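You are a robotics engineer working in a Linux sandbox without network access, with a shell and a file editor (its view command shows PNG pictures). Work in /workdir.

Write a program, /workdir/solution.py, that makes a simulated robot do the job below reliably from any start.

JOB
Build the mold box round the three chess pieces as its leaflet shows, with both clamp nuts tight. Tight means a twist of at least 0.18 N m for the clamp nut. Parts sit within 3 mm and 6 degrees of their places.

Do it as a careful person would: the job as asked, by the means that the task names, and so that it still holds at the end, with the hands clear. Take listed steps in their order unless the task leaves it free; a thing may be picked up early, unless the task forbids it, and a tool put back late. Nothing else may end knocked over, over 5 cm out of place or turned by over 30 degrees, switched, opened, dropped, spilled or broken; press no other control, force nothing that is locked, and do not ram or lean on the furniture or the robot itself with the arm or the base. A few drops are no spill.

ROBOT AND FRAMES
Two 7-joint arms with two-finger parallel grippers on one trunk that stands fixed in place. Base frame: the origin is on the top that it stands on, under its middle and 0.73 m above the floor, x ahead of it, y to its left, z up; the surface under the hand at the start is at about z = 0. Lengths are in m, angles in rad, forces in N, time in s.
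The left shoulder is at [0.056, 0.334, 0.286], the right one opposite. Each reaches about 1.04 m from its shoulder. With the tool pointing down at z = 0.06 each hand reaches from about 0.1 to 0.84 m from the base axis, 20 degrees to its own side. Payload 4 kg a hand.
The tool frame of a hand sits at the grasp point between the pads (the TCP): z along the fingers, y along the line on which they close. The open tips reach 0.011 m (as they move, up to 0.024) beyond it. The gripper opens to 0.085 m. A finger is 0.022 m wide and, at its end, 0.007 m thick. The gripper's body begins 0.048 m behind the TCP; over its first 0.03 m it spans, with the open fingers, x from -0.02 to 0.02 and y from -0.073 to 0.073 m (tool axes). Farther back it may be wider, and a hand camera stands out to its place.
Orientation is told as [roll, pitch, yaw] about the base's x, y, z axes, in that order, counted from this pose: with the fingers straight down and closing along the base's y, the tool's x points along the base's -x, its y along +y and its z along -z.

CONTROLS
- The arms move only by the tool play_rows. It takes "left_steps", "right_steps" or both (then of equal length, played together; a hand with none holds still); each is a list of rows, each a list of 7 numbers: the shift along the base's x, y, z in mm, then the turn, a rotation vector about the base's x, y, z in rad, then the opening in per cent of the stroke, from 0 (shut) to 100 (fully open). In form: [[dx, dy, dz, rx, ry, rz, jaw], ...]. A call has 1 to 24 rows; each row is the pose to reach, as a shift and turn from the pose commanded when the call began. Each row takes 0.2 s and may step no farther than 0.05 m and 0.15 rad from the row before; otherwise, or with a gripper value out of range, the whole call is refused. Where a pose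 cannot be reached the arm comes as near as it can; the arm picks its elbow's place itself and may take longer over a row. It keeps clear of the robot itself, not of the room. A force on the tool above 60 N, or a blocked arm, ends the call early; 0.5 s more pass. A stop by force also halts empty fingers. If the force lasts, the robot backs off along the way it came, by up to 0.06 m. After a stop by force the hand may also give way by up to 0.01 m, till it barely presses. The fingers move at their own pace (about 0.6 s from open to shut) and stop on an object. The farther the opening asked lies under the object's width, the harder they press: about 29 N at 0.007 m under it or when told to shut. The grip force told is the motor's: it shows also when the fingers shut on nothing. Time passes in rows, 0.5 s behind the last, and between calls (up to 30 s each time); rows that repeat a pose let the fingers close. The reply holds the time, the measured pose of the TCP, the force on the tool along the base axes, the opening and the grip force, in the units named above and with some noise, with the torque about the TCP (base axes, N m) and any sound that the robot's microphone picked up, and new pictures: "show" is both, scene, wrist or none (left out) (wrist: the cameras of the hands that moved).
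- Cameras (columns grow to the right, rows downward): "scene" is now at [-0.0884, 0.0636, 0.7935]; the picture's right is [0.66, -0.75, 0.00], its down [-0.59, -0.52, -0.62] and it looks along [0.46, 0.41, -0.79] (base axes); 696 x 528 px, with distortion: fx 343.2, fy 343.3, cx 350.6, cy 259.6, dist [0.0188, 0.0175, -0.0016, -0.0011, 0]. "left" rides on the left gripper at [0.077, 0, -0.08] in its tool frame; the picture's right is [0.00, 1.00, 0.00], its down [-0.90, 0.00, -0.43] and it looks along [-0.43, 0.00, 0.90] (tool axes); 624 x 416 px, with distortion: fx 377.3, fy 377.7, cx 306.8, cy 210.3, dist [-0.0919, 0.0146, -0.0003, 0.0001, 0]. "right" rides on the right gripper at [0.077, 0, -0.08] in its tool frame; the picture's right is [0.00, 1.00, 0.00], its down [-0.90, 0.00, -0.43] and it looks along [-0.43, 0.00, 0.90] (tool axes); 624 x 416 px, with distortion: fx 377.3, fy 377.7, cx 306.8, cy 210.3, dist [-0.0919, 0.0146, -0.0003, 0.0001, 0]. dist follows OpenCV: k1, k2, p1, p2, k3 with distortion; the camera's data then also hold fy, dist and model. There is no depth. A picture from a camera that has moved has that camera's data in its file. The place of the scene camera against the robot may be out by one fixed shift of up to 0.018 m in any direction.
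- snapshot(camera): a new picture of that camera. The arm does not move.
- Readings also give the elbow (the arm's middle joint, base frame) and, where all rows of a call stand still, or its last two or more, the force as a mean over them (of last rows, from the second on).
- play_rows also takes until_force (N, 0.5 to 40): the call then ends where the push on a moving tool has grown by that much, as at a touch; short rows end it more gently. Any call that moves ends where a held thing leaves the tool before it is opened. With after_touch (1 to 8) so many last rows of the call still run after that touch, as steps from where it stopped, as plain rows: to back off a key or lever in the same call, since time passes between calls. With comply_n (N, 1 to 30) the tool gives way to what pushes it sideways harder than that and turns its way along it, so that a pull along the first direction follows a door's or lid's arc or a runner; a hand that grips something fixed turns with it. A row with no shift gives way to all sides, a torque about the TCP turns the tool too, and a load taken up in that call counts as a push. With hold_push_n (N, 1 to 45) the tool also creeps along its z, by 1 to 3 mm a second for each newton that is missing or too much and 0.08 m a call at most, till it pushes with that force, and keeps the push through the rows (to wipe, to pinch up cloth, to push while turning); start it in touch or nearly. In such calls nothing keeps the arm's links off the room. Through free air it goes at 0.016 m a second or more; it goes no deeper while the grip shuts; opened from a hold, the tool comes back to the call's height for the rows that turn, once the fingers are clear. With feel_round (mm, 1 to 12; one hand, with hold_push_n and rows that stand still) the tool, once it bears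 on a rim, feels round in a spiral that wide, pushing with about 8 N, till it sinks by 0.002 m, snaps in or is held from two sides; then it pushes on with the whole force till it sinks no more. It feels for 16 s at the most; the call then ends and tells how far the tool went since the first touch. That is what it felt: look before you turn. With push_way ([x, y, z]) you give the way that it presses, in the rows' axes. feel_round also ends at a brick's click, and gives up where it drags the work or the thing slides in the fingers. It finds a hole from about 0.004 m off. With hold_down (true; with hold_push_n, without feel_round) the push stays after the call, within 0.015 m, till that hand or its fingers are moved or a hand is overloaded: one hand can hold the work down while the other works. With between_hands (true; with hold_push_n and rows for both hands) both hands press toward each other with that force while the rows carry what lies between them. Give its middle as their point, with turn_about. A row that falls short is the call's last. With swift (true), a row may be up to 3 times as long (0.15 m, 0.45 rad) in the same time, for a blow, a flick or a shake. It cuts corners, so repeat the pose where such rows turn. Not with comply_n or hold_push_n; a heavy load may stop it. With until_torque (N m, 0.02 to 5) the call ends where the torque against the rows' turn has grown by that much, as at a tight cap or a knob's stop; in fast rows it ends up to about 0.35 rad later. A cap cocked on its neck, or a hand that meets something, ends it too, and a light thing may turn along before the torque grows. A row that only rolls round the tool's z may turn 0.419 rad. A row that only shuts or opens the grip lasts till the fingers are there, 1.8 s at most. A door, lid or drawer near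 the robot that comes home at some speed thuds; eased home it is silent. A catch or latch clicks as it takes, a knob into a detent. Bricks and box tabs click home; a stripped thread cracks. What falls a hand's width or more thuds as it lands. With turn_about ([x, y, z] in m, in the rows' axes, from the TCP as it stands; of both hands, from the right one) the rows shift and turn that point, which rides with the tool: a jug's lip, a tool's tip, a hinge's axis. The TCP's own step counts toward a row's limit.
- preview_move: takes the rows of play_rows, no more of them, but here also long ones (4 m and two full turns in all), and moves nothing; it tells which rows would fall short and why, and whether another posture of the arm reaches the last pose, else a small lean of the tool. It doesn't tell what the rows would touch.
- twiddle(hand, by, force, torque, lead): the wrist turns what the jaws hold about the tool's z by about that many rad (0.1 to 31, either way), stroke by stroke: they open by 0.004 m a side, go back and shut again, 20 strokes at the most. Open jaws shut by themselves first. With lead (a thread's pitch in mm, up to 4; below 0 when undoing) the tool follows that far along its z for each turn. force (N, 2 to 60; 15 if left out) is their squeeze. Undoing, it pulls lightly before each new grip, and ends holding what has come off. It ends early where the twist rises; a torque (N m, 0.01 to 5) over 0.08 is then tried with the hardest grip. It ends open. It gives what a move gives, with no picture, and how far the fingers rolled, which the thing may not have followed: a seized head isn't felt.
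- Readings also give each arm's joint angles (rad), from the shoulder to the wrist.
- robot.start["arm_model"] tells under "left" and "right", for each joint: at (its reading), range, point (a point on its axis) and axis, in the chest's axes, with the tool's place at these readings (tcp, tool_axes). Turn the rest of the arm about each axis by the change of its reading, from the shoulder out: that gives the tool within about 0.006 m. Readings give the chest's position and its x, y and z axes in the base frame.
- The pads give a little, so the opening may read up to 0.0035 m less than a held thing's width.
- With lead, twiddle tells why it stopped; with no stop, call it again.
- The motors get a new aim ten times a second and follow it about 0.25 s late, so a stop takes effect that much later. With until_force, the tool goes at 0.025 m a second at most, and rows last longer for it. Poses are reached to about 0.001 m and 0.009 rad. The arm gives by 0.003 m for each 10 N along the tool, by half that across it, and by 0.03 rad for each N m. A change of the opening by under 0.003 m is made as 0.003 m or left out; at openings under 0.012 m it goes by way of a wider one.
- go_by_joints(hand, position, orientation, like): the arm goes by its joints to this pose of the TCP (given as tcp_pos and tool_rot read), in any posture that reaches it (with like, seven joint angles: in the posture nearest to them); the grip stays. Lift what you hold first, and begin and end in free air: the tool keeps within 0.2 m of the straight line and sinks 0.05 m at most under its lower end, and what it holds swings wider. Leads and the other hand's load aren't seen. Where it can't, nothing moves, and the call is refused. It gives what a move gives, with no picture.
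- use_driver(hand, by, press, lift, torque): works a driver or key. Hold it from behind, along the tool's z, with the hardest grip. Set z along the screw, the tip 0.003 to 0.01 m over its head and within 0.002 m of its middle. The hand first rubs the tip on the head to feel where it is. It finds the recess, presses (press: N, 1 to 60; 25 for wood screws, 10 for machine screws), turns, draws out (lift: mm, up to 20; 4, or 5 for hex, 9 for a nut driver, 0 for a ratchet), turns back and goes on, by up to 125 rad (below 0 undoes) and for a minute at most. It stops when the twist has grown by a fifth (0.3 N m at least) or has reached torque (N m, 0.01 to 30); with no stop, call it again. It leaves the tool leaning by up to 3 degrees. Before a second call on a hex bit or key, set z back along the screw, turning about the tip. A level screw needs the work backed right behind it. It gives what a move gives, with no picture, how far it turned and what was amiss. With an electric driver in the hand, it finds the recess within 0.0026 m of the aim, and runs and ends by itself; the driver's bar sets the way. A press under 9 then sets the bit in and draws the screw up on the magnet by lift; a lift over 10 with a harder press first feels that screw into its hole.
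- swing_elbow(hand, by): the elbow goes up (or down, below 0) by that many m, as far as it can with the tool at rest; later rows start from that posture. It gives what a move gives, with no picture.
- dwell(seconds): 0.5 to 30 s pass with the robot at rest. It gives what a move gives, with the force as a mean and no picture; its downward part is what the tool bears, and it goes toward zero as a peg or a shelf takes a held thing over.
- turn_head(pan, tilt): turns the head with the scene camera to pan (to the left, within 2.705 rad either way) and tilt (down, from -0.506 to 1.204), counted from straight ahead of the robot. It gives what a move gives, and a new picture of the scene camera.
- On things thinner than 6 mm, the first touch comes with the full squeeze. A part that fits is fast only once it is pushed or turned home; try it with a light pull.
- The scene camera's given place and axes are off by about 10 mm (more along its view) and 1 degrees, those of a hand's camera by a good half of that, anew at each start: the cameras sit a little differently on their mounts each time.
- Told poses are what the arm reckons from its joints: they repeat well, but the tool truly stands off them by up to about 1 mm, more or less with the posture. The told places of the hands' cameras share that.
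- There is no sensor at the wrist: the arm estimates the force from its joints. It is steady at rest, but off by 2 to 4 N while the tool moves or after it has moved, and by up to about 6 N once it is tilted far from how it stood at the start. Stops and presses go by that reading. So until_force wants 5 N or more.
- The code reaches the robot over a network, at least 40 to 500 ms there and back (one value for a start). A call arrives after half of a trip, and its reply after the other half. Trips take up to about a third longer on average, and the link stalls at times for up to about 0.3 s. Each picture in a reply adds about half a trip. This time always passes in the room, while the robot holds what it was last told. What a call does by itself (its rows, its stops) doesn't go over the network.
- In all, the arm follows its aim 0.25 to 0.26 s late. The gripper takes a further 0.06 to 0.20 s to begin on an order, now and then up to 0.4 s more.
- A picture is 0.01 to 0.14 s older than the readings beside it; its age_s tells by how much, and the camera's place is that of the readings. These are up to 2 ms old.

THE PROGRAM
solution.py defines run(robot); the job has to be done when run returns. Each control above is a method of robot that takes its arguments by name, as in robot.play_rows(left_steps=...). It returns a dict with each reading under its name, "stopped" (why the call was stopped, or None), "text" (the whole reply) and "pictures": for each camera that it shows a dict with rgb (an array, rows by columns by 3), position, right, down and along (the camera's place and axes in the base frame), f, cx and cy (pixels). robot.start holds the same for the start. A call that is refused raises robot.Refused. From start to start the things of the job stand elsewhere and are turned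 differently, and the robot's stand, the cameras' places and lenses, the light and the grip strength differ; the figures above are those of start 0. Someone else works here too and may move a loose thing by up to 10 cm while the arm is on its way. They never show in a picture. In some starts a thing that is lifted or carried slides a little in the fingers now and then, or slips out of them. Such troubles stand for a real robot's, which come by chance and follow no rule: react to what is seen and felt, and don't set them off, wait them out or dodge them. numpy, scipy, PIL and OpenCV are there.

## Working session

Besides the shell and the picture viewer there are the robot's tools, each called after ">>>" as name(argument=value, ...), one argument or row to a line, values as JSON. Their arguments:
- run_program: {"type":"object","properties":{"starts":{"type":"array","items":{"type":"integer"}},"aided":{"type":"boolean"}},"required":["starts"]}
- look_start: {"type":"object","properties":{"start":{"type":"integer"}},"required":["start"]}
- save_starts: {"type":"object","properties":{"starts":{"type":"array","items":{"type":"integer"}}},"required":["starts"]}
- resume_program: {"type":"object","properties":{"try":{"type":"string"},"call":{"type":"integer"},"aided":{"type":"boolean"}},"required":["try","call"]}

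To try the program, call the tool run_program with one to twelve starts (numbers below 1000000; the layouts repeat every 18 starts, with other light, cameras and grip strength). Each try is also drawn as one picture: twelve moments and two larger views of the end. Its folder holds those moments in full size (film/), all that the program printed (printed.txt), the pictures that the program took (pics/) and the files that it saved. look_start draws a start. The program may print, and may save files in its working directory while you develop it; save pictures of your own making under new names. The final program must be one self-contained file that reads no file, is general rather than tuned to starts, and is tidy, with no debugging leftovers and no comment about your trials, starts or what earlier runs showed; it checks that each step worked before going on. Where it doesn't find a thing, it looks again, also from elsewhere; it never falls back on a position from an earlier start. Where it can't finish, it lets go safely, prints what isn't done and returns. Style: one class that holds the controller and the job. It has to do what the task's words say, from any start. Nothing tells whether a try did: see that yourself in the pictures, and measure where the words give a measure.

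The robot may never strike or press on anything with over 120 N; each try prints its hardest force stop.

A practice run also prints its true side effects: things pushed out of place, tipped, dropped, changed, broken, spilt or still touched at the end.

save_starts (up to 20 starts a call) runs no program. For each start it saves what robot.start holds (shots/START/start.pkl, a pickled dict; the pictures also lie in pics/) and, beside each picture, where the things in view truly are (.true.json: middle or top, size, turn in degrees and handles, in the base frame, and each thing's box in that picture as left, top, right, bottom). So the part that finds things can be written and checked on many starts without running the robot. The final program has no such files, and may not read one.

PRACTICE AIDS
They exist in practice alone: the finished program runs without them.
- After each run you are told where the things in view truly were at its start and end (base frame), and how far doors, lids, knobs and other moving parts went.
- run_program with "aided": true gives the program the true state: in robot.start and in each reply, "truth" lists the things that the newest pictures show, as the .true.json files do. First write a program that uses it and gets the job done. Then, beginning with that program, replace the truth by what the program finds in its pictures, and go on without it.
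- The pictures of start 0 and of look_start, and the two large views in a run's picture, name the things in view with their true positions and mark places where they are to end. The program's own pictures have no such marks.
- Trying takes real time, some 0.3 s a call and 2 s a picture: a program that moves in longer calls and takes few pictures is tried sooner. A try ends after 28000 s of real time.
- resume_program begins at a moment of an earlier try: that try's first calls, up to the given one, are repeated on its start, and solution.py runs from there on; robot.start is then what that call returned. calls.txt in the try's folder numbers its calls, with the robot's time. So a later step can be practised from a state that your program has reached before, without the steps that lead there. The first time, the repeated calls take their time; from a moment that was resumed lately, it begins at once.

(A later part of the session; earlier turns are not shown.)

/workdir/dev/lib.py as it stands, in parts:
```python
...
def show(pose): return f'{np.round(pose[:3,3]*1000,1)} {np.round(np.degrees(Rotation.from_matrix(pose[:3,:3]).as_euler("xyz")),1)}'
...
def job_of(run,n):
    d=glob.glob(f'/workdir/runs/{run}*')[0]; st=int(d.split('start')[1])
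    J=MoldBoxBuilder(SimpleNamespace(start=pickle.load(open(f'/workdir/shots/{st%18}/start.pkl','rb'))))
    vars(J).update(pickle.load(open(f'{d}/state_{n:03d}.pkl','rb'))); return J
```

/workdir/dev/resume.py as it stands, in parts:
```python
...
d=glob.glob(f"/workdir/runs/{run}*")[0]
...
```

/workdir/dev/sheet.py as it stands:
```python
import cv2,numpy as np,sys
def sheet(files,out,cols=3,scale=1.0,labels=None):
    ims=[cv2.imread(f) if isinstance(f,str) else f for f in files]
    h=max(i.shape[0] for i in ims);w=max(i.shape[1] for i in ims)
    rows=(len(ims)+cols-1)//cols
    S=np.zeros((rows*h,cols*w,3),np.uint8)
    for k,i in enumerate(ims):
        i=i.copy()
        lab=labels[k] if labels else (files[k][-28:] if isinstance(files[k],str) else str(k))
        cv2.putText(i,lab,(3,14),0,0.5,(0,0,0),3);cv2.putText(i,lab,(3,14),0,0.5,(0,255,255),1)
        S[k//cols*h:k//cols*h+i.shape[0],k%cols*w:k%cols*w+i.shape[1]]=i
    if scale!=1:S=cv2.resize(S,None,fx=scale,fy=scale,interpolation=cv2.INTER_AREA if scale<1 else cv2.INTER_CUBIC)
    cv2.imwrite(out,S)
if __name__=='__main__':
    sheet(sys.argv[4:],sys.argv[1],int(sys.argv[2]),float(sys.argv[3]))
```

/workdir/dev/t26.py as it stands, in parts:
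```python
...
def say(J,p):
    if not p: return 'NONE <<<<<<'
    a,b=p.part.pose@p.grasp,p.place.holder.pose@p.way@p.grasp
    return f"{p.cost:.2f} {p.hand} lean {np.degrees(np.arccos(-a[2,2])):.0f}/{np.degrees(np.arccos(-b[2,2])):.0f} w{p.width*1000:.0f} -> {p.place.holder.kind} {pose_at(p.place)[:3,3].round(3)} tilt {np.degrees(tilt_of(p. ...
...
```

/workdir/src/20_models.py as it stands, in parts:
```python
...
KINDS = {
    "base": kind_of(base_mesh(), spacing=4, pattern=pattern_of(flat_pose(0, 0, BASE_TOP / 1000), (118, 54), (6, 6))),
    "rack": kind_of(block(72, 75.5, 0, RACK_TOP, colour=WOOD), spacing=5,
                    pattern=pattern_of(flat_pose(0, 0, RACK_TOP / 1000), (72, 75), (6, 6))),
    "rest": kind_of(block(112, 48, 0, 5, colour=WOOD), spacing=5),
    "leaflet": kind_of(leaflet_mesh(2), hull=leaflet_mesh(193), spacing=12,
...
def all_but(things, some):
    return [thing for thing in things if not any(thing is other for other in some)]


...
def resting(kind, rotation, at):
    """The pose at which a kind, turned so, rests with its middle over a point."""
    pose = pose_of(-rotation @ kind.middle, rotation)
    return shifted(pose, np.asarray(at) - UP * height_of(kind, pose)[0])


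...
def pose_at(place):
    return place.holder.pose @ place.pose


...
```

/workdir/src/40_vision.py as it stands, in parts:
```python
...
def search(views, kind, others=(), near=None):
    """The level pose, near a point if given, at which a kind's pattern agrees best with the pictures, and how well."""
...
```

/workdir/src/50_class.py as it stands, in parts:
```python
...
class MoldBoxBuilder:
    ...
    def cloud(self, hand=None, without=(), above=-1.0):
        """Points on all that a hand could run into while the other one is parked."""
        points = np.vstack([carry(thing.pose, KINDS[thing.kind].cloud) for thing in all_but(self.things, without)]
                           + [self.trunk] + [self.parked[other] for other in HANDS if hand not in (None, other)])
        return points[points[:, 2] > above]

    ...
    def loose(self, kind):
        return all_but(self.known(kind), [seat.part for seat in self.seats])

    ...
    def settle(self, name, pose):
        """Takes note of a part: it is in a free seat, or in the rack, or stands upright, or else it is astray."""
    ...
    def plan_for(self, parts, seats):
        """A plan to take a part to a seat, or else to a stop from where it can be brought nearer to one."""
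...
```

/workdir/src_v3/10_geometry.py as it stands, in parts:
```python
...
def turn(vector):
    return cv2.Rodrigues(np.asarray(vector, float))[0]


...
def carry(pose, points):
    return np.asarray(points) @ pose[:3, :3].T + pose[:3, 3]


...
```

```bash
cd /workdir; sed -n 50,224p src/40_vision.py
```

```text
def grown(mask, pixels):
    return cv2.dilate(mask.astype("u1"), np.ones((2 * pixels + 1,) * 2)) > 0


def paper_mask(view):
    """Where a picture is bright and has print on it."""
    grey = view.rgb.mean(2)
    blank = cv2.morphologyEx(grey, cv2.MORPH_CLOSE, np.ones((7, 7)))
    bright = blank > 1.35 * np.percentile(grey[view.valid], 30)
    printed = grown(bright & (grey < 0.7 * blank), 14) & bright & (view.hsv[..., 1] < 0.3)
    return ~grown(~grown(printed, 8), 8) & view.valid


def colour_mask(view, colour):
    if colour == PAPER:
        return paper_mask(view)
    low, high, vivid = HUES[colour]
    hue, saturation, value = np.moveaxis(view.hsv, 2, 0)
    return (hue > low) & (hue < high) & (saturation > vivid) & (saturation * value > 0.035) & view.valid


def flatten(view, points):
    """Pixels of points in the camera's frame."""
    return points[..., :2] / np.maximum(points[..., 2:], 1e-3) * view.f + view.centre


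def project(view, points):
    return flatten(view, carry(inverse(view.pose), points))


def on_level(view, pixel, z):
    ray = view.pose[:3, :3] @ np.r_[(np.asarray(pixel) - view.centre) / view.f, 1]
    return view.pose[:3, 3] + ray * (z - view.pose[2, 3]) / min(ray[2], -0.05)


def sample(image, pixels):
    grid = pixels.astype("f4")
    return cv2.remap(image.astype("f4", copy=False), grid[..., 0], grid[..., 1], cv2.INTER_LINEAR)


def front_faces(view, bodies):
    """The triangles that face the camera, in its frame, and their colours."""
    corners = np.concatenate([carry(inverse(view.pose) @ pose, mesh.points)[mesh.faces] for mesh, pose in bodies])
    front = np.linalg.det(corners) < -1e-14
    return corners[front], np.concatenate([mesh.colours for mesh, _ in bodies])[front]


def first_hit(view, corners, pixels):
    """For each pixel the nearest triangle (or -1) and its depth."""
    flat = flatten(view, corners)
    near = np.flatnonzero(((flat.max(1) >= pixels.min(0)) & (flat.min(1) <= pixels.max(0))).all(1)
                          | (corners[..., 2].min(1) < 0.001))
    if not len(near):
        return np.full(len(pixels), -1), np.full(len(pixels), np.inf)
    rays = np.c_[(pixels - view.centre) / view.f, np.ones(len(pixels))].astype("f4")
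    maps = np.linalg.inv(corners[near]).astype("f4")
    a, b, c = (rays @ maps[:, :, k].T for k in range(3))
    nearness = (a + b + c) * ((a >= 0) & (b >= 0) & (c >= 0))
    best = nearness.max(1)
    return np.where(best > 0, near[nearness.argmax(1)], -1), 1 / np.maximum(best, 1e-6)


def silhouette(view, bodies):
    mask = np.zeros(view.valid.shape, "u1")
    if bodies:
        corners = front_faces(view, bodies)[0]
        corners = corners[corners[..., 2].min(1) > 0.01]
        for triangle in np.round(flatten(view, corners) * 8).astype("i4"):
            cv2.fillConvexPoly(mask, triangle, 1, shift=3)
    return mask > 0


def plain_mask(view, colour, bodies):
    """Where a picture has a colour, but for what may be the wood among the bodies."""
    wood = [body for body in bodies if body[0].colours[0] == WOOD and BLENDS[colour, WOOD]]
    woody = grown(silhouette(view, wood), 3) & ((view.hsv[..., 0] < WOOD_HUE) | view.glare) if wood else False
    return colour_mask(view, colour) > woody


def outline(view, mesh, pose, others, count=260):
    """Points on a body's rim that are in sight, with the outward normal in the picture."""
    points = carry(inverse(view.pose) @ pose, mesh.points)
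    front = np.linalg.det(points[mesh.faces]) < 0
    a, b, face, other = mesh.edges.T
    rim = (front[face] != front[other]) & (np.minimum(points[a, 2], points[b, 2]) > 0.03)
    rim &= np.isin(mesh.colours[face], list(EDGE_KEYS))
    a, b, colour = np.where(front[face], a, b)[rim], np.where(front[face], b, a)[rim], mesh.colours[face[rim]]
    run = flatten(view, points[b]) - flatten(view, points[a])
    length = np.hypot(*run.T) + 1e-9
    spacing = np.clip(length.sum() / (3 * count), 1.5, 5.0)
    along = np.arange(spacing / 2, length.sum(), spacing)
    k = np.searchsorted(np.cumsum(length), along)
    t = 1 + (along - np.cumsum(length)[k]) / length[k]
    t = (t * points[a[k], 2] / (t * points[a[k], 2] + (1 - t) * points[b[k], 2]))[:, None]
    spots = points[a[k]] * (1 - t) + points[b[k]] * t
    pixels = flatten(view, spots)
    inside = ((pixels > 5) & (pixels < np.array(view.valid.shape[::-1]) - 6)).all(1)
    k, spots, pixels = k[inside], spots[inside], pixels[inside]
    normals, seen = np.c_[-run[k, 1], run[k, 0]] / length[k, None], np.ones(len(k), bool)
    if len(k):
        corners, colours = front_faces(view, [(mesh, pose)] + others + view.fingers)
        colours = np.r_[colours, -1]
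        seen = first_hit(view, corners, pixels + 0.05 * normals)[1] > spots[:, 2] - 0.001
        for offset in (-2, -1, 1, 3):
            beside = pixels + offset * normals
            there = colours[first_hit(view, corners, beside)[0]]
            seen &= there == colour[k] if offset < 0 else ~BLENDS[colour[k], there]
            seen &= view.valid[beside[:, 1].astype(int), beside[:, 0].astype(int)]
    return SimpleNamespace(points=carry(inverse(pose) @ view.pose, spots[seen]), pixels=pixels[seen],
                           normals=normals[seen], colours=colour[k][seen])


def find_edges(view, rim, reach):
    """How far along its normal each rim point has an edge in the picture, and how clear that is."""
    steps = np.arange(-reach - 1.5, reach + 1.51, 0.5)
    lines = rim.pixels[:, None] + steps[:, None] * rim.normals[:, None]
    sideways = (rim.normals[:, ::-1] * [1, -1])[:, None]
    profiles = np.mean([sample(view.rgb, lines + side * sideways) for side in (-1.2, 0, 1.2)], axis=0)
    profiles = (profiles[:, 1:] + profiles[:, :-1]) / 2
    key = np.einsum("nsc,nc->ns", profiles, np.array([EDGE_KEYS[colour] for colour in rim.colours]))
    light = np.where(rim.colours[:, None] == PAPER, 1, profiles.sum(2) + 1)
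    # This is nought where only the shading changes.
    drop = (key[:, :-3] * light[:, 3:] - key[:, 3:] * light[:, :-3]) / light.mean(1, keepdims=True)
    change = np.linalg.norm(profiles[:, :-3] - profiles[:, 3:], axis=2) / 2
    drop = np.where(rim.colours[:, None] == SHINY, change, drop)
    before, here, after, offsets = drop[:, :-2], drop[:, 1:-1], drop[:, 2:], steps[3:-3]
    peaks = np.where((here >= before) & (here > after), here, 0)
    best = np.arange(len(key)), (peaks * np.exp(-0.5 * (offsets / reach) ** 2)).argmax(1)
    bend = np.minimum(before[best] - 2 * here[best] + after[best], -1e-6)
    offset = offsets[best[1]] + np.clip(0.25 * (before[best] - after[best]) / bend, -0.25, 0.25)
    return offset, np.clip((peaks[best] - 3) / 8, 0, 1)


def fit(views, mesh, pose, doubt, others=(), reaches=(8, 4, 2.5), axes=None):
    """Moves a body till its rim lies on the edges in the pictures.

    doubt: how far it may be from `pose` (three shifts and three turns, about the pose `axes`).
    The result's support is the share of the rim that the pictures bear out; its firmness is
    that share among the edges that hold the body in the level direction where it is least.
    """
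    axes = pose_of(pose[:3, 3]) if axes is None else axes
    local, state = inverse(axes) @ pose, np.zeros(7)
    scale = np.r_[doubt, 0.25]
    result = nothing = SimpleNamespace(pose=pose, support=0.0, firmness=0.0, count=0, miss=np.inf)
    for reach in reaches:
        rows, offsets, weights = [], [], []
        for view in views:
            rim = outline(view, mesh, result.pose, list(others))
            if len(rim.pixels):
                offset, weight = find_edges(view, rim, reach)
                seen = carry(inverse(view.pose) @ result.pose, rim.points)
                pull = np.c_[rim.normals, -(rim.normals * seen[:, :2]).sum(1) / seen[:, 2]] * view.f / seen[:, 2:]
                pull = pull @ (view.pose[:3, :3].T @ axes[:3, :3])
                lever = carry(inverse(axes) @ result.pose, rim.points) - state[:3]
                rows.append(np.c_[pull, np.cross(lever, pull), rim.colours != WHITE])
                offsets.append(offset - state[6] * (rim.colours != WHITE))
                weights.append(weight)
        if sum(map(len, rows)) < 12:
            return nothing
        rows, offsets, weights = np.vstack(rows) * scale, np.concatenate(offsets), np.concatenate(weights)
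        trust, step = min(1.0, 60 / len(rows)) / 0.3 ** 2, np.zeros(7)
        for width in np.geomspace(reach, max(0.5, reach / 5), 5):
            robust = trust * weights / (1 + ((offsets - rows @ step) / width) ** 2) ** 2
            step = np.linalg.solve((rows.T * robust) @ rows + np.eye(7), (rows.T * robust) @ offsets - state / scale)
        state = state + step * scale
        misses = np.abs(offsets - rows @ step)
        borne, level = (misses < 1.0) & (weights > 0.2), rows[:, :2] / scale[:2]
        shares = np.linalg.solve(level.T @ level + np.eye(2), level[borne].T @ level[borne])
        result = SimpleNamespace(pose=axes @ nudge(state[:6]) @ local, count=len(rows), support=borne.mean(),
                                 firmness=np.linalg.eigvals(shares).real.min(),
                                 miss=np.mean(np.where(weights > 0.2, np.minimum(misses, 2), 2)))
    return result


def doubt_of(level, height, tilt, yaw):
```

```bash
cd /workdir; python3 - <<'E'
import re,glob,collections,numpy as np
D=collections.defaultdict(list)
for f in sorted(glob.glob('runs/02[69]*/printed.txt')+glob.glob('runs/017*/printed.txt')):
    for l in open(f):
        m=re.search(r'picked (.*) width',l)
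        if m: kind=m[1]
        m=re.search(r'^\[ *(\d+).*  grip .*\] ([\d.]+) (\d+) ([\d.inf]+) w ',l)
        if m: D[kind].append((float(m[2]),int(m[3]),f.split('/')[1][:3]+'_'+f.split('/')[1][9:]+':'+m[1]))
for k,v in D.items(): print(k,len(v),'med',np.median([x[0] for x in v]),np.median([x[1] for x in v]),sorted(v)[:7])
E
cat dev/t26.py | head -20; cat dev/x_wall.py; cat dev/resume.py; sed -n 400,500p src/40_vision.py
```

```text
rook 72 med 0.92 120.0 [(0.7, 93, '029_75:108'), (0.77, 126, '029_87:97'), (0.78, 130, '017_23:68'), (0.79, 126, '017_27:96'), (0.79, 189, '026_37:77'), (0.81, 105, '029_87:81'), (0.81, 126, '026_44:91')]
bishop 60 med 0.885 104.0 [(0.64, 109, '029_75:126'), (0.66, 116, '029_76:129'), (0.68, 120, '029_75:134'), (0.7, 102, '026_49:137'), (0.7, 152, '026_43:183'), (0.72, 97, '029_73:155'), (0.72, 105, '017_17:84')]
pawn 56 med 0.915 96.5 [(0.75, 108, '029_81:150'), (0.76, 86, '017_17:101'), (0.76, 99, '029_75:152'), (0.8, 105, '017_33:113'), (0.81, 72, '017_20:357'), (0.81, 77, '029_83:107'), (0.81, 88, '026_44:125')]
post 264 med 0.98 142.0 [(0.72, 156, '026_37:186'), (0.73, 145, '017_16:209'), (0.77, 163, '026_41:173'), (0.78, 123, '026_44:865'), (0.78, 151, '029_83:124'), (0.78, 155, '017_27:182'), (0.78, 160, '017_23:177')]
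short wall 98 med 0.79 137.0 [(0.57, 139, '029_84:225'), (0.58, 126, '026_40:207'), (0.62, 157, '029_78:192'), (0.64, 136, '026_43:313'), (0.65, 128, '029_73:295'), (0.66, 137, '029_76:398'), (0.66, 137, '029_84:243')]
long wall 88 med 0.925 254.0 [(0.09, 295, '029_85:344'), (0.1, 248, '029_85:346'), (0.54, 250, '029_82:298'), (0.57, 287, '026_43:394'), (0.58, 266, '029_78:255'), (0.6, 230, '026_38:444'), (0.65, 226, '026_38:442')]
frame 38 med 0.955 228.5 [(0.84, 242, '017_23:290'), (0.87, 207, '017_33:294'), (0.88, 265, '029_72:428'), (0.89, 290, '029_72:430'), (0.92, 197, '017_17:264'), (0.92, 217, '029_83:323'), (0.93, 164, '029_82:318')]
nut 64 med 0.95 147.5 [(0.8, 148, '029_83:342'), (0.81, 154, '029_83:340'), (0.84, 151, '017_23:311'), (0.84, 151, '017_23:313'), (0.85, 164, '017_24:342'), (0.86, 165, '017_24:340'), (0.88, 137, '029_75:368')]
from lib import *
def say(J,p):
    if not p: return 'NONE <<<<<<'
    a,b=p.part.pose@p.grasp,p.place.holder.pose@p.way@p.grasp
    return f"{p.cost:.2f} {p.hand} lean {np.degrees(np.arccos(-a[2,2])):.0f}/{np.degrees(np.arccos(-b[2,2])):.0f} w{p.width*1000:.0f} -> {p.place.holder.kind} {pose_at(p.place)[:3,3].round(3)} tilt {np.degrees(tilt_of(p.place.pose)):.0f}"
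if __name__=='__main__':
  for run in sys.argv[1:]:
    st=int(run.split('start')[1]); L=load_looks(run) if st!=1 else None
    if L is None:
        f=open('/workdir/runs/013_start1/looks.pkl','rb'); L=[]
        try:
            while 1: L.append(pickle.load(f))
        except EOFError: pass
    s=next(s for s in L if s['camera']!='scene' and s['width']<0.08); J=job_at(s,st); print('==',run,len(J.things))
    if not J.known('rest'): J.things+=[thing_of('rest',levelled(f.pose,0)) for f in J.known('frame')]
    for seat in J.seats:
        if seat.part: continue
        for hop in range(3):
            t0=time.time(); parts=J.loose(seat.kind)
            if not parts: print('   no',seat.kind); break

def _peek(J, h, tag):
    J.call("snapshot", camera="scene"); a = {}
    T = list(_S.truth); J.call("snapshot", camera=h); T += list(_S.truth)
    out = []
    for t in T:
        c = 1000 * carry(inverse(J.base.pose), t["centre"])
        if t["name"] in ("corner post", "short wall", "long wall") and c[0] > 30 and c[0] < 110:
            row = (t["name"][-4:], np.round(c, 1).tolist(), t["tilt"], t["foot_top_z"])
            if row not in out: out.append(row)
    print(tag, np.round(1000 * carry(inverse(J.base.pose), J.tool(h)[:3, 3]), 1), J.readings[h + "_ft_force"], J.width(h), sorted(out, key=lambda r: r[1][1]), flush=True)
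def _after_resume(J):
    h, part = J.active, J.load
    place = J.seats[8]
    way = min((place.pose @ w for w in KINDS[part.kind].turns), key=lambda w: np.abs(step_between(J.base.pose @ w, J.tool(h) @ part.grip)[3:]).sum())
    view = J.look(h); J.track(J.base, view); J.feel_grip(h, view)
    goal = lambda z: shifted(J.base.pose @ way, UP * z) @ inverse(part.grip)
    J.descend(h, goal(place.depth + 0.004), 0.01); _peek(J, h, "above")
    for z in (0.055, 0.04, 0.028, place.stop - 0.0015):
        J.descend(h, goal(z), 0.003); _peek(J, h, f"z {z}")
    J.release(h, pose_at(place)); _peek(J, h, "released")
    J.rise(h); _peek(J, h, "risen")
    J.press_home(h, place); _peek(J, h, "pressed")
    J.rise(h); _peek(J, h, "end")
    J.run = lambda: None
import sys,glob,base64,zlib
run,n=sys.argv[1],int(sys.argv[2])
d=glob.glob(f"/workdir/runs/{run}*")[0]
b=base64.b64encode(zlib.compress(open(f"{d}/state_{n:03d}.pkl","rb").read())).decode()
open("/workdir/dev/res.py","w").write(f"\n_RESUME = ({n}, {b!r})\n")
print(d,len(b))
        poses += [turned_over(poses[0], kind.middle, (0, 1, 0), angle) for angle in (np.pi / 2, np.pi)]
        poses += [levelled(poses[0] @ pose_of(kind.middle)) @ pose_of(-kind.middle), *guesses]
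        for pose in poses:
            flat = flat_nut(views, carry(pose, kind.middle), others) if name == "nut" else None
            if flat is not None:
                return name, grounded(kind, flat)
            for doubt, reaches in ((doubt_of(4, 4, 8, 8), (8, 4)), (doubt_of(2, 2, 4, 4), (4, 2.5))):
                result = fit(views, kind.mesh, pose, doubt, others, reaches, pose_of(carry(pose, kind.middle)))
                pose = result.pose
            filled = np.mean([agreement(view, kind.mesh, pose, others)[0] for view in views])
            if result.support > 0.4 and result.count > 60 and filled > 0.4 and height_of(kind, pose)[0] > -0.004:
                options.append((filled - result.miss, name, grounded(kind, pose)))
    return max(options, key=lambda option: option[0])[1:] if options else None


def in_sight(view, points, others):
    """Which of some points are in the picture and not hidden."""
    pixels, depths = project(view, points), carry(inverse(view.pose), points)[:, 2]
    clear = first_hit(view, front_faces(view, others + view.fingers)[0], pixels)[1] > depths - 0.002
    return clear & (sample(view.valid, pixels[None])[0] > 0.9)


def shows_nothing(view, spots, colour, others):
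    """Whether a picture plainly has nothing of a colour near some spots."""
    near = grown(stray_mask(view, colour, others), 10)
    return in_sight(view, spots, others).mean() > 0.7 and not sample(near, project(view, spots)[None]).any()


def shows_wall(view, wall, others):
    """Whether a wall's top edge is where it should be, or None where it is hidden."""
    kind = KINDS[wall.kind]
    points = carry(wall.pose, np.linspace(-0.85, 0.85, 21)[:, None] * [kind.half[0], 0, 0] + 2 * kind.middle)
    points = points[in_sight(view, points, others)]
    if len(points) < 9:
        return None
    depth = carry(inverse(view.pose), points)[:, 2].mean()
    orange = grown(colour_mask(view, ORANGE), int(np.ceil(0.0012 * view.f / depth)))
    return bool(sample(orange, project(view, points)[None]).mean() > 0.4)


def shows_part(view, part, others):
    """Whether a picture from close above bears out a loose part's pose, which is refined by it."""
    if "wall" in part.kind and not part.astray:
        return shows_wall(view, part, others) is not False
    result = fit([view], face_of(part), part.pose, doubt_of(1.2, 0.3, 0.1, 1), others, (6, 3, 2.5),
                 pose_of(middle_of(part)))
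    if result.support > 0.6:
        part.pose = grounded(KINDS[part.kind], result.pose)
    return result.support > (0.3 if part.astray else 0.4) or result.count < 30


def fit_rack(views, pose, others):
    """The rack and the walls in it, or nothing. Of its four ways round, one has the walls on the orange."""
    walls = [thing_of(kind, flat_pose(0, y / 1000, RACK_FLOOR / 1000)) for kind, y in RACK_SLOTS]
    wood, orange, options = KINDS["rack"].mesh, mesh_on(np.eye(4), walls), []
    for k in range(4):
        rack = pose @ flat_pose(0, 0, 0, k * np.pi / 2)
        for reaches in ((10, 5), (4, 2.5)):
            result = fit(views, wood, rack, doubt_of(8, 0.3, 0.1, 4), others + [(orange, rack)], reaches)
            rack = result.pose
        if result.support > 0.5:
            options.append((sum((silhouette(view, [(orange, rack)]) * view.valid
                                 * (3 * colour_mask(view, ORANGE) - 1)).sum() for view in views), rack))
    excess, rack = max(options, key=lambda option: option[0], default=(0, None))
    if excess <= 0:
        return []
    result = fit(views, orange, rack, doubt_of(3, 0.3, 0.1, 1), others + [(wood, rack)], (6, 4, 2.5))
    rack = levelled(result.pose if result.support > 0.5 else rack, 0)
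    return [thing_of("rack", rack)] + [thing_of(wall.kind, rack @ wall.pose) for wall in walls]


def fit_frame(views, pose, others):
    kind = KINDS["frame"]
    result = fit(views, kind.mesh, shifted(pose, 0.012 * UP), doubt_of(8, 5, 6, 4), others, (12, 8, 4, 2.5))
    return [thing_of("frame", grounded(kind, result.pose))] if result.support > 0.5 else []


def solve_mounts(sightings, guess):
    """The base's pose and each camera's true pose on its told one, and the error that is left.

    sightings: (hand, the camera's told pose, the base's pose as that camera saw it).
    """
    hands = sorted({hand for hand, _, _ in sightings})
    corners = np.c_[rectangle(0.1, 0.05), np.zeros(4)]

    def unpack(x):
        return (guess @ flat_pose(x[0], x[1], 0, x[2]),
                {hand: nudge(x[3 + 6 * k:9 + 6 * k]) for k, hand in enumerate(hands)})

    def errors(x):
        base, mounts = unpack(x)
        return np.array([carry(told @ mounts[hand] @ seen, corners) - carry(base, corners)
                         for hand, told, seen in sightings])

    def residuals(x):
        return np.r_[errors(x).ravel() / 0.001, x[3:] / np.tile([0.006, 0.006, 0.01, 0.01, 0.01, 0.01], len(hands))]

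    x = least_squares(residuals, np.zeros(3 + 6 * len(hands)), x_scale=0.01).x
    return (*unpack(x), np.linalg.norm(errors(x), axis=2).mean(1).max())
```

```bash
cd /workdir; cp -r src src_v4; cat > dev/t46.py <<'E'
from lib import *
from t26 import say
import os
from multiprocessing import Pool
RUNS=['029_start72','029_start73','029_start75','029_start76','029_start78','029_start80','029_start81','029_start82','029_start83','029_start84','029_start85','029_start87','026_start38','026_start41','026_start43']
def surveyed(run):
    for f in sorted(glob.glob(f'/workdir/runs/{run}/state_*.pkl')):
        J=job_of(run,int(f[-7:-4]))
        if len(J.area): return J
def case(i):
    rng=np.random.default_rng(i); J=surveyed(RUNS[i%len(RUNS)]); name=NAMES[rng.integers(len(NAMES))]; kind=KINDS[name]
    if not J.loose(name): return None
    # earlier steps done
    for seat in J.seats:
        if seat.kind==name: break
        if J.loose(seat.kind): seat.part=J.loose(seat.kind)[0]; seat.part.pose=pose_at(seat)
    part=J.loose(name)[rng.integers(len(J.loose(name)))]; J.things=all_but(J.things,[part]); cloud=J.cloud(); home=part.pose[:3,3]*[1,1,0]
    for _ in range(2000):
        lean=name in('post','long wall','short wall') and rng.random()<0.5
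        tilt={'rook':95.6,'bishop':101,'pawn':100,'post':90,'nut':rng.choice([0,180,90])}.get(name,90)-(rng.uniform(12,35) if lean else 0)
        R=turn((0,0,rng.uniform(0,6.28)))@turn((np.radians(tilt),0,0))@turn((0,0,0 if 'wall' in name else rng.integers(4)*np.pi/2))
        a=rng.uniform(0,6.28); d=np.array([np.cos(a),np.sin(a),0]); pose=None
        for s in np.arange(0,0.16,0.001):
            p=resting(kind,R,home+d*(0.11*('wall' in name))+(-d*(s-0.06) if 'wall' in name else d*s))
            pts=carry(p,kind.cloud); near=cloud[np.linalg.norm(cloud-pts.mean(0),axis=1)<0.08]
            g=KDTree(near).query(pts)[0].min() if len(near) else 1
            if g<0.0025: break
            pose=p
        else: pose=None if lean or rng.random()<0.9 else pose
        if pose is None: continue
        if lean:
            q=pts[KDTree(near).query(pts)[0].argmin()] if len(near) else None; low=pts[pts[:,2]<0.001].mean(0); mid=pts.mean(0)
            if q is None or (q-mid)[:2]@(mid-low)[:2]<0 or q[2]>0.024: continue
        break
    else: return None
    J.settle(name,pose); part=J.things[-1]; seats=[s for s in J.seats if s.kind==name and not s.part]
    t=time.time(); p=J.plan_for([part],seats)
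    return f'{i} {RUNS[i%len(RUNS)][9:]} {name} {show(pose)} {say(J,p)} {time.time()-t:.0f}s'
if __name__=='__main__':
    NAMES=sys.argv[1].split(','); ids=range(int(sys.argv[2])) if ',' not in sys.argv[2] else [int(x) for x in sys.argv[2].split(',') if x]
    with Pool(2) as P:
        for r in P.imap(case,ids):
            if r: print(r,flush=True)
E
cd dev; export OMP_NUM_THREADS=1 OPENBLAS_NUM_THREADS=1; timeout 570 python3 t46.py rook,bishop,pawn,post,post,nut 120 > ../v/t46a.txt; wc -l ../v/t46a.txt; grep NONE ../v/t46a.txt | cut -c1-100
```

```text
116 ../v/t46a.txt
0 72 nut [345.9 755.8  14. ] [180.    0.  -51.7] NONE <<<<<< 9s
3 76 post [372.6 338.9  10. ] [-58.9 -90.    0. ] NONE <<<<<< 2s
4 78 post [ 200.5 -166.9   10. ] [ 90.    0.  -46.4] NONE <<<<<< 1s
9 84 pawn [ 659.9 -237.    14.4] [-100.    -0.   -22.7] NONE <<<<<< 6s
14 43 rook [ 230.2 -218.9   18.7] [180.  -84.4 162.9] NONE <<<<<< 9s
18 76 nut [236.5 878.   14. ] [180.    0.  -11.9] NONE <<<<<< 9s
23 83 rook [ 269.9 -128.4   18.7] [180.  -84.4 140.8] NONE <<<<<< 8s
24 84 pawn [ 534.4 -271.8   14.4] [-180.    80.  -124.2] NONE <<<<<< 5s
26 87 nut [ 483.5 -185.6   14. ] [180.    0.   24.3] NONE <<<<<< 10s
28 41 post [ 332.3 -120.    10. ] [ 90.    0.  121.8] NONE <<<<<< 1s
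34 78 rook [ 556.9 -305.6   18.7] [ 95.6   0.  -76.3] NONE <<<<<< 6s
35 80 rook [ 286.8 -264.6   18.7] [-180.    84.4 -105. ] NONE <<<<<< 9s
39 84 nut [139.3 235.1  14. ] [180.    0.  144.4] NONE <<<<<< 10s
40 85 post [  4.2 279.3  10. ] [90.   0.  50.4] NONE <<<<<< 2s
48 76 rook [216.4 335.6  18.7] [-95.6  -0.  130.6] NONE <<<<<< 6s
49 78 rook [ 542.2 -159.    18.7] [ 95.6   0.  141.6] NONE <<<<<< 7s
53 83 post [495.5 -46.2  10. ] [ 65.7 -90.    0. ] NONE <<<<<< 1s
55 85 nut [238.9 685.2  14. ] [180.    0.  -16.6] NONE <<<<<< 10s
57 38 rook [ 53.9 -69.   18.7] [-180.    84.4 -101.5] NONE <<<<<< 7s
63 76 pawn [370.9 371.7  14.4] [180. -80. -28.] NONE <<<<<< 6s
67 82 post [ 95.9 -61.5   8.7] [-71.2   0.   35.2] NONE <<<<<< 1s
69 84 rook [ 310.9 -131.2   18.7] [-95.6  -0.  113.9] NONE <<<<<< 9s
71 87 nut [ 466.7 -186.7   14. ] [180.    0.   93.8] NONE <<<<<< 10s
72 38 nut [422.5 274.3  14. ] [180.    0.   83.3] NONE <<<<<< 10s
73 41 post [285.6 -91.1  10. ] [ 90.    0.  -56.5] NONE <<<<<< 1s
75 72 post [301.7 586.7  10. ] [138.1  90.    0. ] NONE <<<<<< 1s
76 73 post [293.5 253.5  10. ] [-90.    0.   79.4] NONE <<<<<< 3s
82 82 post [ 112.2 -167.7   10. ] [90.   0.  -7.3] NONE <<<<<< 1s
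83 83 post [  60.8 -189.    10. ] [-90.    0.  -36.4] NONE <<<<<< 1s
86 87 nut [564.6 134.7  14. ] [ 180.    0. -105.] NONE <<<<<< 11s
92 75 pawn [388.1 488.2  14.4] [180.  -80.  -62.7] NONE <<<<<< 5s
94 78 rook [ 496.8 -314.6   18.7] [-95.6  -0.  -85.7] NONE <<<<<< 7s
96 81 post [ 326.8 -109.9   10. ] [-10.1 -90.    0. ] NONE <<<<<< 1s
98 83 pawn [ 414.2 -182.5   14.4] [180.  -80.   72.7] NONE <<<<<< 6s
100 85 post [201.3 227.   10. ] [-157.6   90.     0. ] NONE <<<<<< 1s
101 87 bishop [ 124.1 -312.    16.7] [101.    0.  129.3] NONE <<<<<< 7s
103 41 post [115.  -77.1  10. ] [-177.6  -90.     0. ] NONE <<<<<< 1s
104 43 post [ 242.5 -130.2   10. ] [153.  90.   0.] NONE <<<<<< 1s
108 76 rook [214.8 420.2  18.7] [  95.6    0.  -132.5] NONE <<<<<< 7s
111 81 pawn [ 107.4 -273.    14.4] [-100.     0.  -119.1] NONE <<<<<< 5s
112 82 bishop [ 478.4 -131.8   16.7] [-101.     0.   123.7] NONE <<<<<< 7s
114 84 rook [ 258.8 -192.7   18.7] [-95.6  -0.   52.2] NONE <<<<<< 8s
116 87 bishop [ 200.6 -276.9   16.7] [101.    0.  -44.5] NONE <<<<<< 7s
118 41 pawn [ 252.3 -164.8   14.4] [-180.   -80.  -112.6] NONE <<<<<< 5s
119 43 pawn [ 395.6 -123.7   14.4] [-100.     0.    83.4] NONE <<<<<< 5s
multiprocessing/pool.py:125: UserWarning: Gimbal lock detected. Setting third angle to zero since it is not possible to uniquely determine all angles.
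  result = (True, func(*args, **kwds))
multiprocessing/pool.py:125: UserWarning: Gimbal lock detected. Setting third angle to zero since it is not possible to uniquely determine all angles.
  result = (True, func(*args, **kwds))
```

```bash
cd /workdir; grep -n "room\b" src/*.py | grep -v '"""' ; grep -n "handling(\|hover_over(\|grasps_of(" src/*.py; sed -n 1,58p src/20_models.py
```

```text
src/20_models.py:86:def kind_of(mesh, holds=(), spins=1, turns=1, flip=None, stances=(), twists=(), room=18, floor=-np.inf,
src/20_models.py:93:    room: extra opening of the fingers; floor: the least height of their tips;
src/20_models.py:94:    hull: the room that it may take; face: the rim that is plain to see from above.
src/20_models.py:106:        holds=holds, spins=ways(spins), turns=ways(turns), room=room / 1000, floor=floor / 1000,
src/20_models.py:150:                     2, 2, (0, 1, 0), room=16, floor=-5,
src/20_models.py:154:                   stances=[(0, 90, 0)], room=16, face=ring_mesh(13.9, 12.9, 3.8)),
src/50_class.py:98:    def headroom(self, hand, pose):
src/50_class.py:107:        short = -self.headroom(hand, self.tool(hand))
src/50_class.py:151:        floor = max(pose[2, 3] - self.headroom(hand, pose) for pose in (start, goal))
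src/50_class.py:256:                pose = shifted(pose, (carry(pose, CAMERA_AT) - target) * max(0, -self.headroom(hand, pose))
src/50_class.py:592:        opening = min(width + kind.room, STROKE)
src/50_class.py:675:        room = KDTree(cloud[cloud[:, 2] < 0.15, :2]).query(grid)[0]
src/50_class.py:677:        costs, spots = np.where(room > 0.03, reach.min(0) + 0.3 * reach.max(0) - 5 * room.clip(0, 0.08), np.inf), []
src/50_class.py:713:            self.jaws[hand] = min(plan.width + kind.room, STROKE)
src/50_class.py:746:        self.jaws[hand] = min(plan.width + kind.room, STROKE)
src/50_class.py:836:        self.set_jaws(hand, part.width + KINDS[part.kind].room * 0.7)
src/50_class.py:873:            self.lower(hand, shifted(self.tool(hand), -UP * (self.headroom(hand, self.tool(hand)) + self.flight())))
src/30_arm.py:185:def grasps_of(name):
src/50_class.py:585:    def hover_over(self, kind, pose, grasp, width):
src/50_class.py:590:    def handling(self, hand, kind, pose, grasp, width, cloud):
src/50_class.py:595:            cost = max(cost, self.strain(hand, self.hover_over(kind, pose, grasp, width), opening, cloud)[0])
src/50_class.py:605:        kind, grasps = KINDS[parts[0].kind], grasps_of(parts[0].kind)
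src/50_class.py:615:                memo[key] = self.handling(hand, kind, ends[w], grasps.poses[k], grasps.widths[k], clouds[hand, n])
src/50_class.py:631:            strain, joints = self.handling(hand, kind, part.pose @ twist, grasp, width, clouds[hand, n])
src/50_class.py:715:            self.travel(hand, self.hover_over(kind, part.pose, plan.grasp, plan.width))
src/50_class.py:722:            step = step_between(self.tool(hand), self.hover_over(kind, part.pose, plan.grasp, plan.width))
src/50_class.py:747:        self.move(hand, self.hover_over(kind, part.pose, plan.grasp, plan.width))
src/50_class.py:841:        self.travel(hand, self.hover_over(KINDS[part.kind], pose, inverse(part.grip), part.width))
src/50_class.py:908:            self.travel(plan.hand, self.hover_over(kind, seat.part.pose, plan.grasp, plan.width))


# ----------------------------------------------------------------------------
# The kit. Shapes are given in mm, with the origin in the middle of the underside.
# ----------------------------------------------------------------------------

BLUE, WHITE, PURPLE, GREEN, IVORY, YELLOW, ORANGE, WOOD, SHINY, STEEL, BLACK, PAPER = range(12)

SOCKET_FLOOR, POCKET_FLOOR, BASE_TOP, WALL_TOP, FRAME_TOP, THREAD_TOP, STUD_TOP = 8, 11, 16, 78, 86, 92, 97
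SOCKET_X, SOCKET_Y, STUD_X = 68, 36, 102
POCKETS = {"rook": (-39, 18.4), "bishop": (2, 15.9), "pawn": (39, 13.4)}
CORNERS = ((-1, -1), (1, -1), (1, 1), (-1, 1))
RACK_SLOTS = (("short wall", -60), ("long wall", -20), ("short wall", 20), ("long wall", 60))
RACK_FLOOR, RACK_TOP = 4, 16
KIT_RADIUS = 0.55       # m from the base within which the kit's parts are looked for
WALL_RELEASE = 20       # low enough that the wall does not jolt a post out of its socket as it drops


def base_mesh():
    holes, floors = [], []
    for a, b in CORNERS:
        at = (a * SOCKET_X, b * SOCKET_Y)
        holes.append([(z, rectangle(half, half, *at))
                      for z, half in ((0, 10.25), (BASE_TOP - 2, 10.25), (BASE_TOP, 11.1))])
        floors.append(block(10.25, 10.25, 1, SOCKET_FLOOR, *at, colour=WHITE))
    for x, radius in POCKETS.values():
        holes.append(turned([(0, radius), (BASE_TOP - 2, radius), (BASE_TOP, radius + 0.85)], x))
        floors.append(solid(turned([(1, radius), (POCKET_FLOOR, radius)], x), colour=WHITE))
    studs = [solid(turned([(BASE_TOP, 3.3), (STUD_TOP, 3.3)], x, sides=8), colour=STEEL)
             for x in (-STUD_X, STUD_X)]
    slab = solid([(z, rectangle(118, 54)) for z in (0, BASE_TOP)], *holes, colour=BLUE)
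    return joined(slab, *floors, *studs)


def post_mesh():
    """A post with its grooves toward +x and +y."""
    def section(h, g):
        return np.array([(-h, -h), (h, -h), (h, -g), (5, -g), (5, g), (h, g),
                         (h, h), (g, h), (g, 5), (-g, 5), (-g, h), (-h, h)], float)
    return solid([(0, section(8.7, 4.2)), (2.5, section(10, 3)), (66.5, section(10, 3)),
                  (69, section(8.7, 4.2))], colour=PURPLE)


def wall_mesh(half):
    rings = ((0, half - 3, 1.7), (3, half, 2.5), (59, half, 2.5), (62, half - 3, 1.7))
    return solid([(z, rectangle(x, y)) for z, x, y in rings], colour=ORANGE)


def frame_mesh():
    bevel = ((0, 1.3), (1.5, 0), (6.5, 0), (8, 1.3))
    window = [(z, rectangle(63.8 + more, 31.8 + more)) for z, more in bevel]
    bores = [turned([(z, 3.35 + more) for z, more in bevel], x, sides=12) for x in (-STUD_X, STUD_X)]
    return solid([(z, rectangle(116, 48)) for z in (0, 8)], window, *bores, colour=GREEN)


def leaflet_mesh(foot):
    """A leaflet that leans back from the x axis toward +y, with a foot of this depth."""
    return solid([(0, rectangle(210, foot / 2, 0, foot / 2)), (265, rectangle(210, 1, 0, 134))], colour=PAPER)
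```

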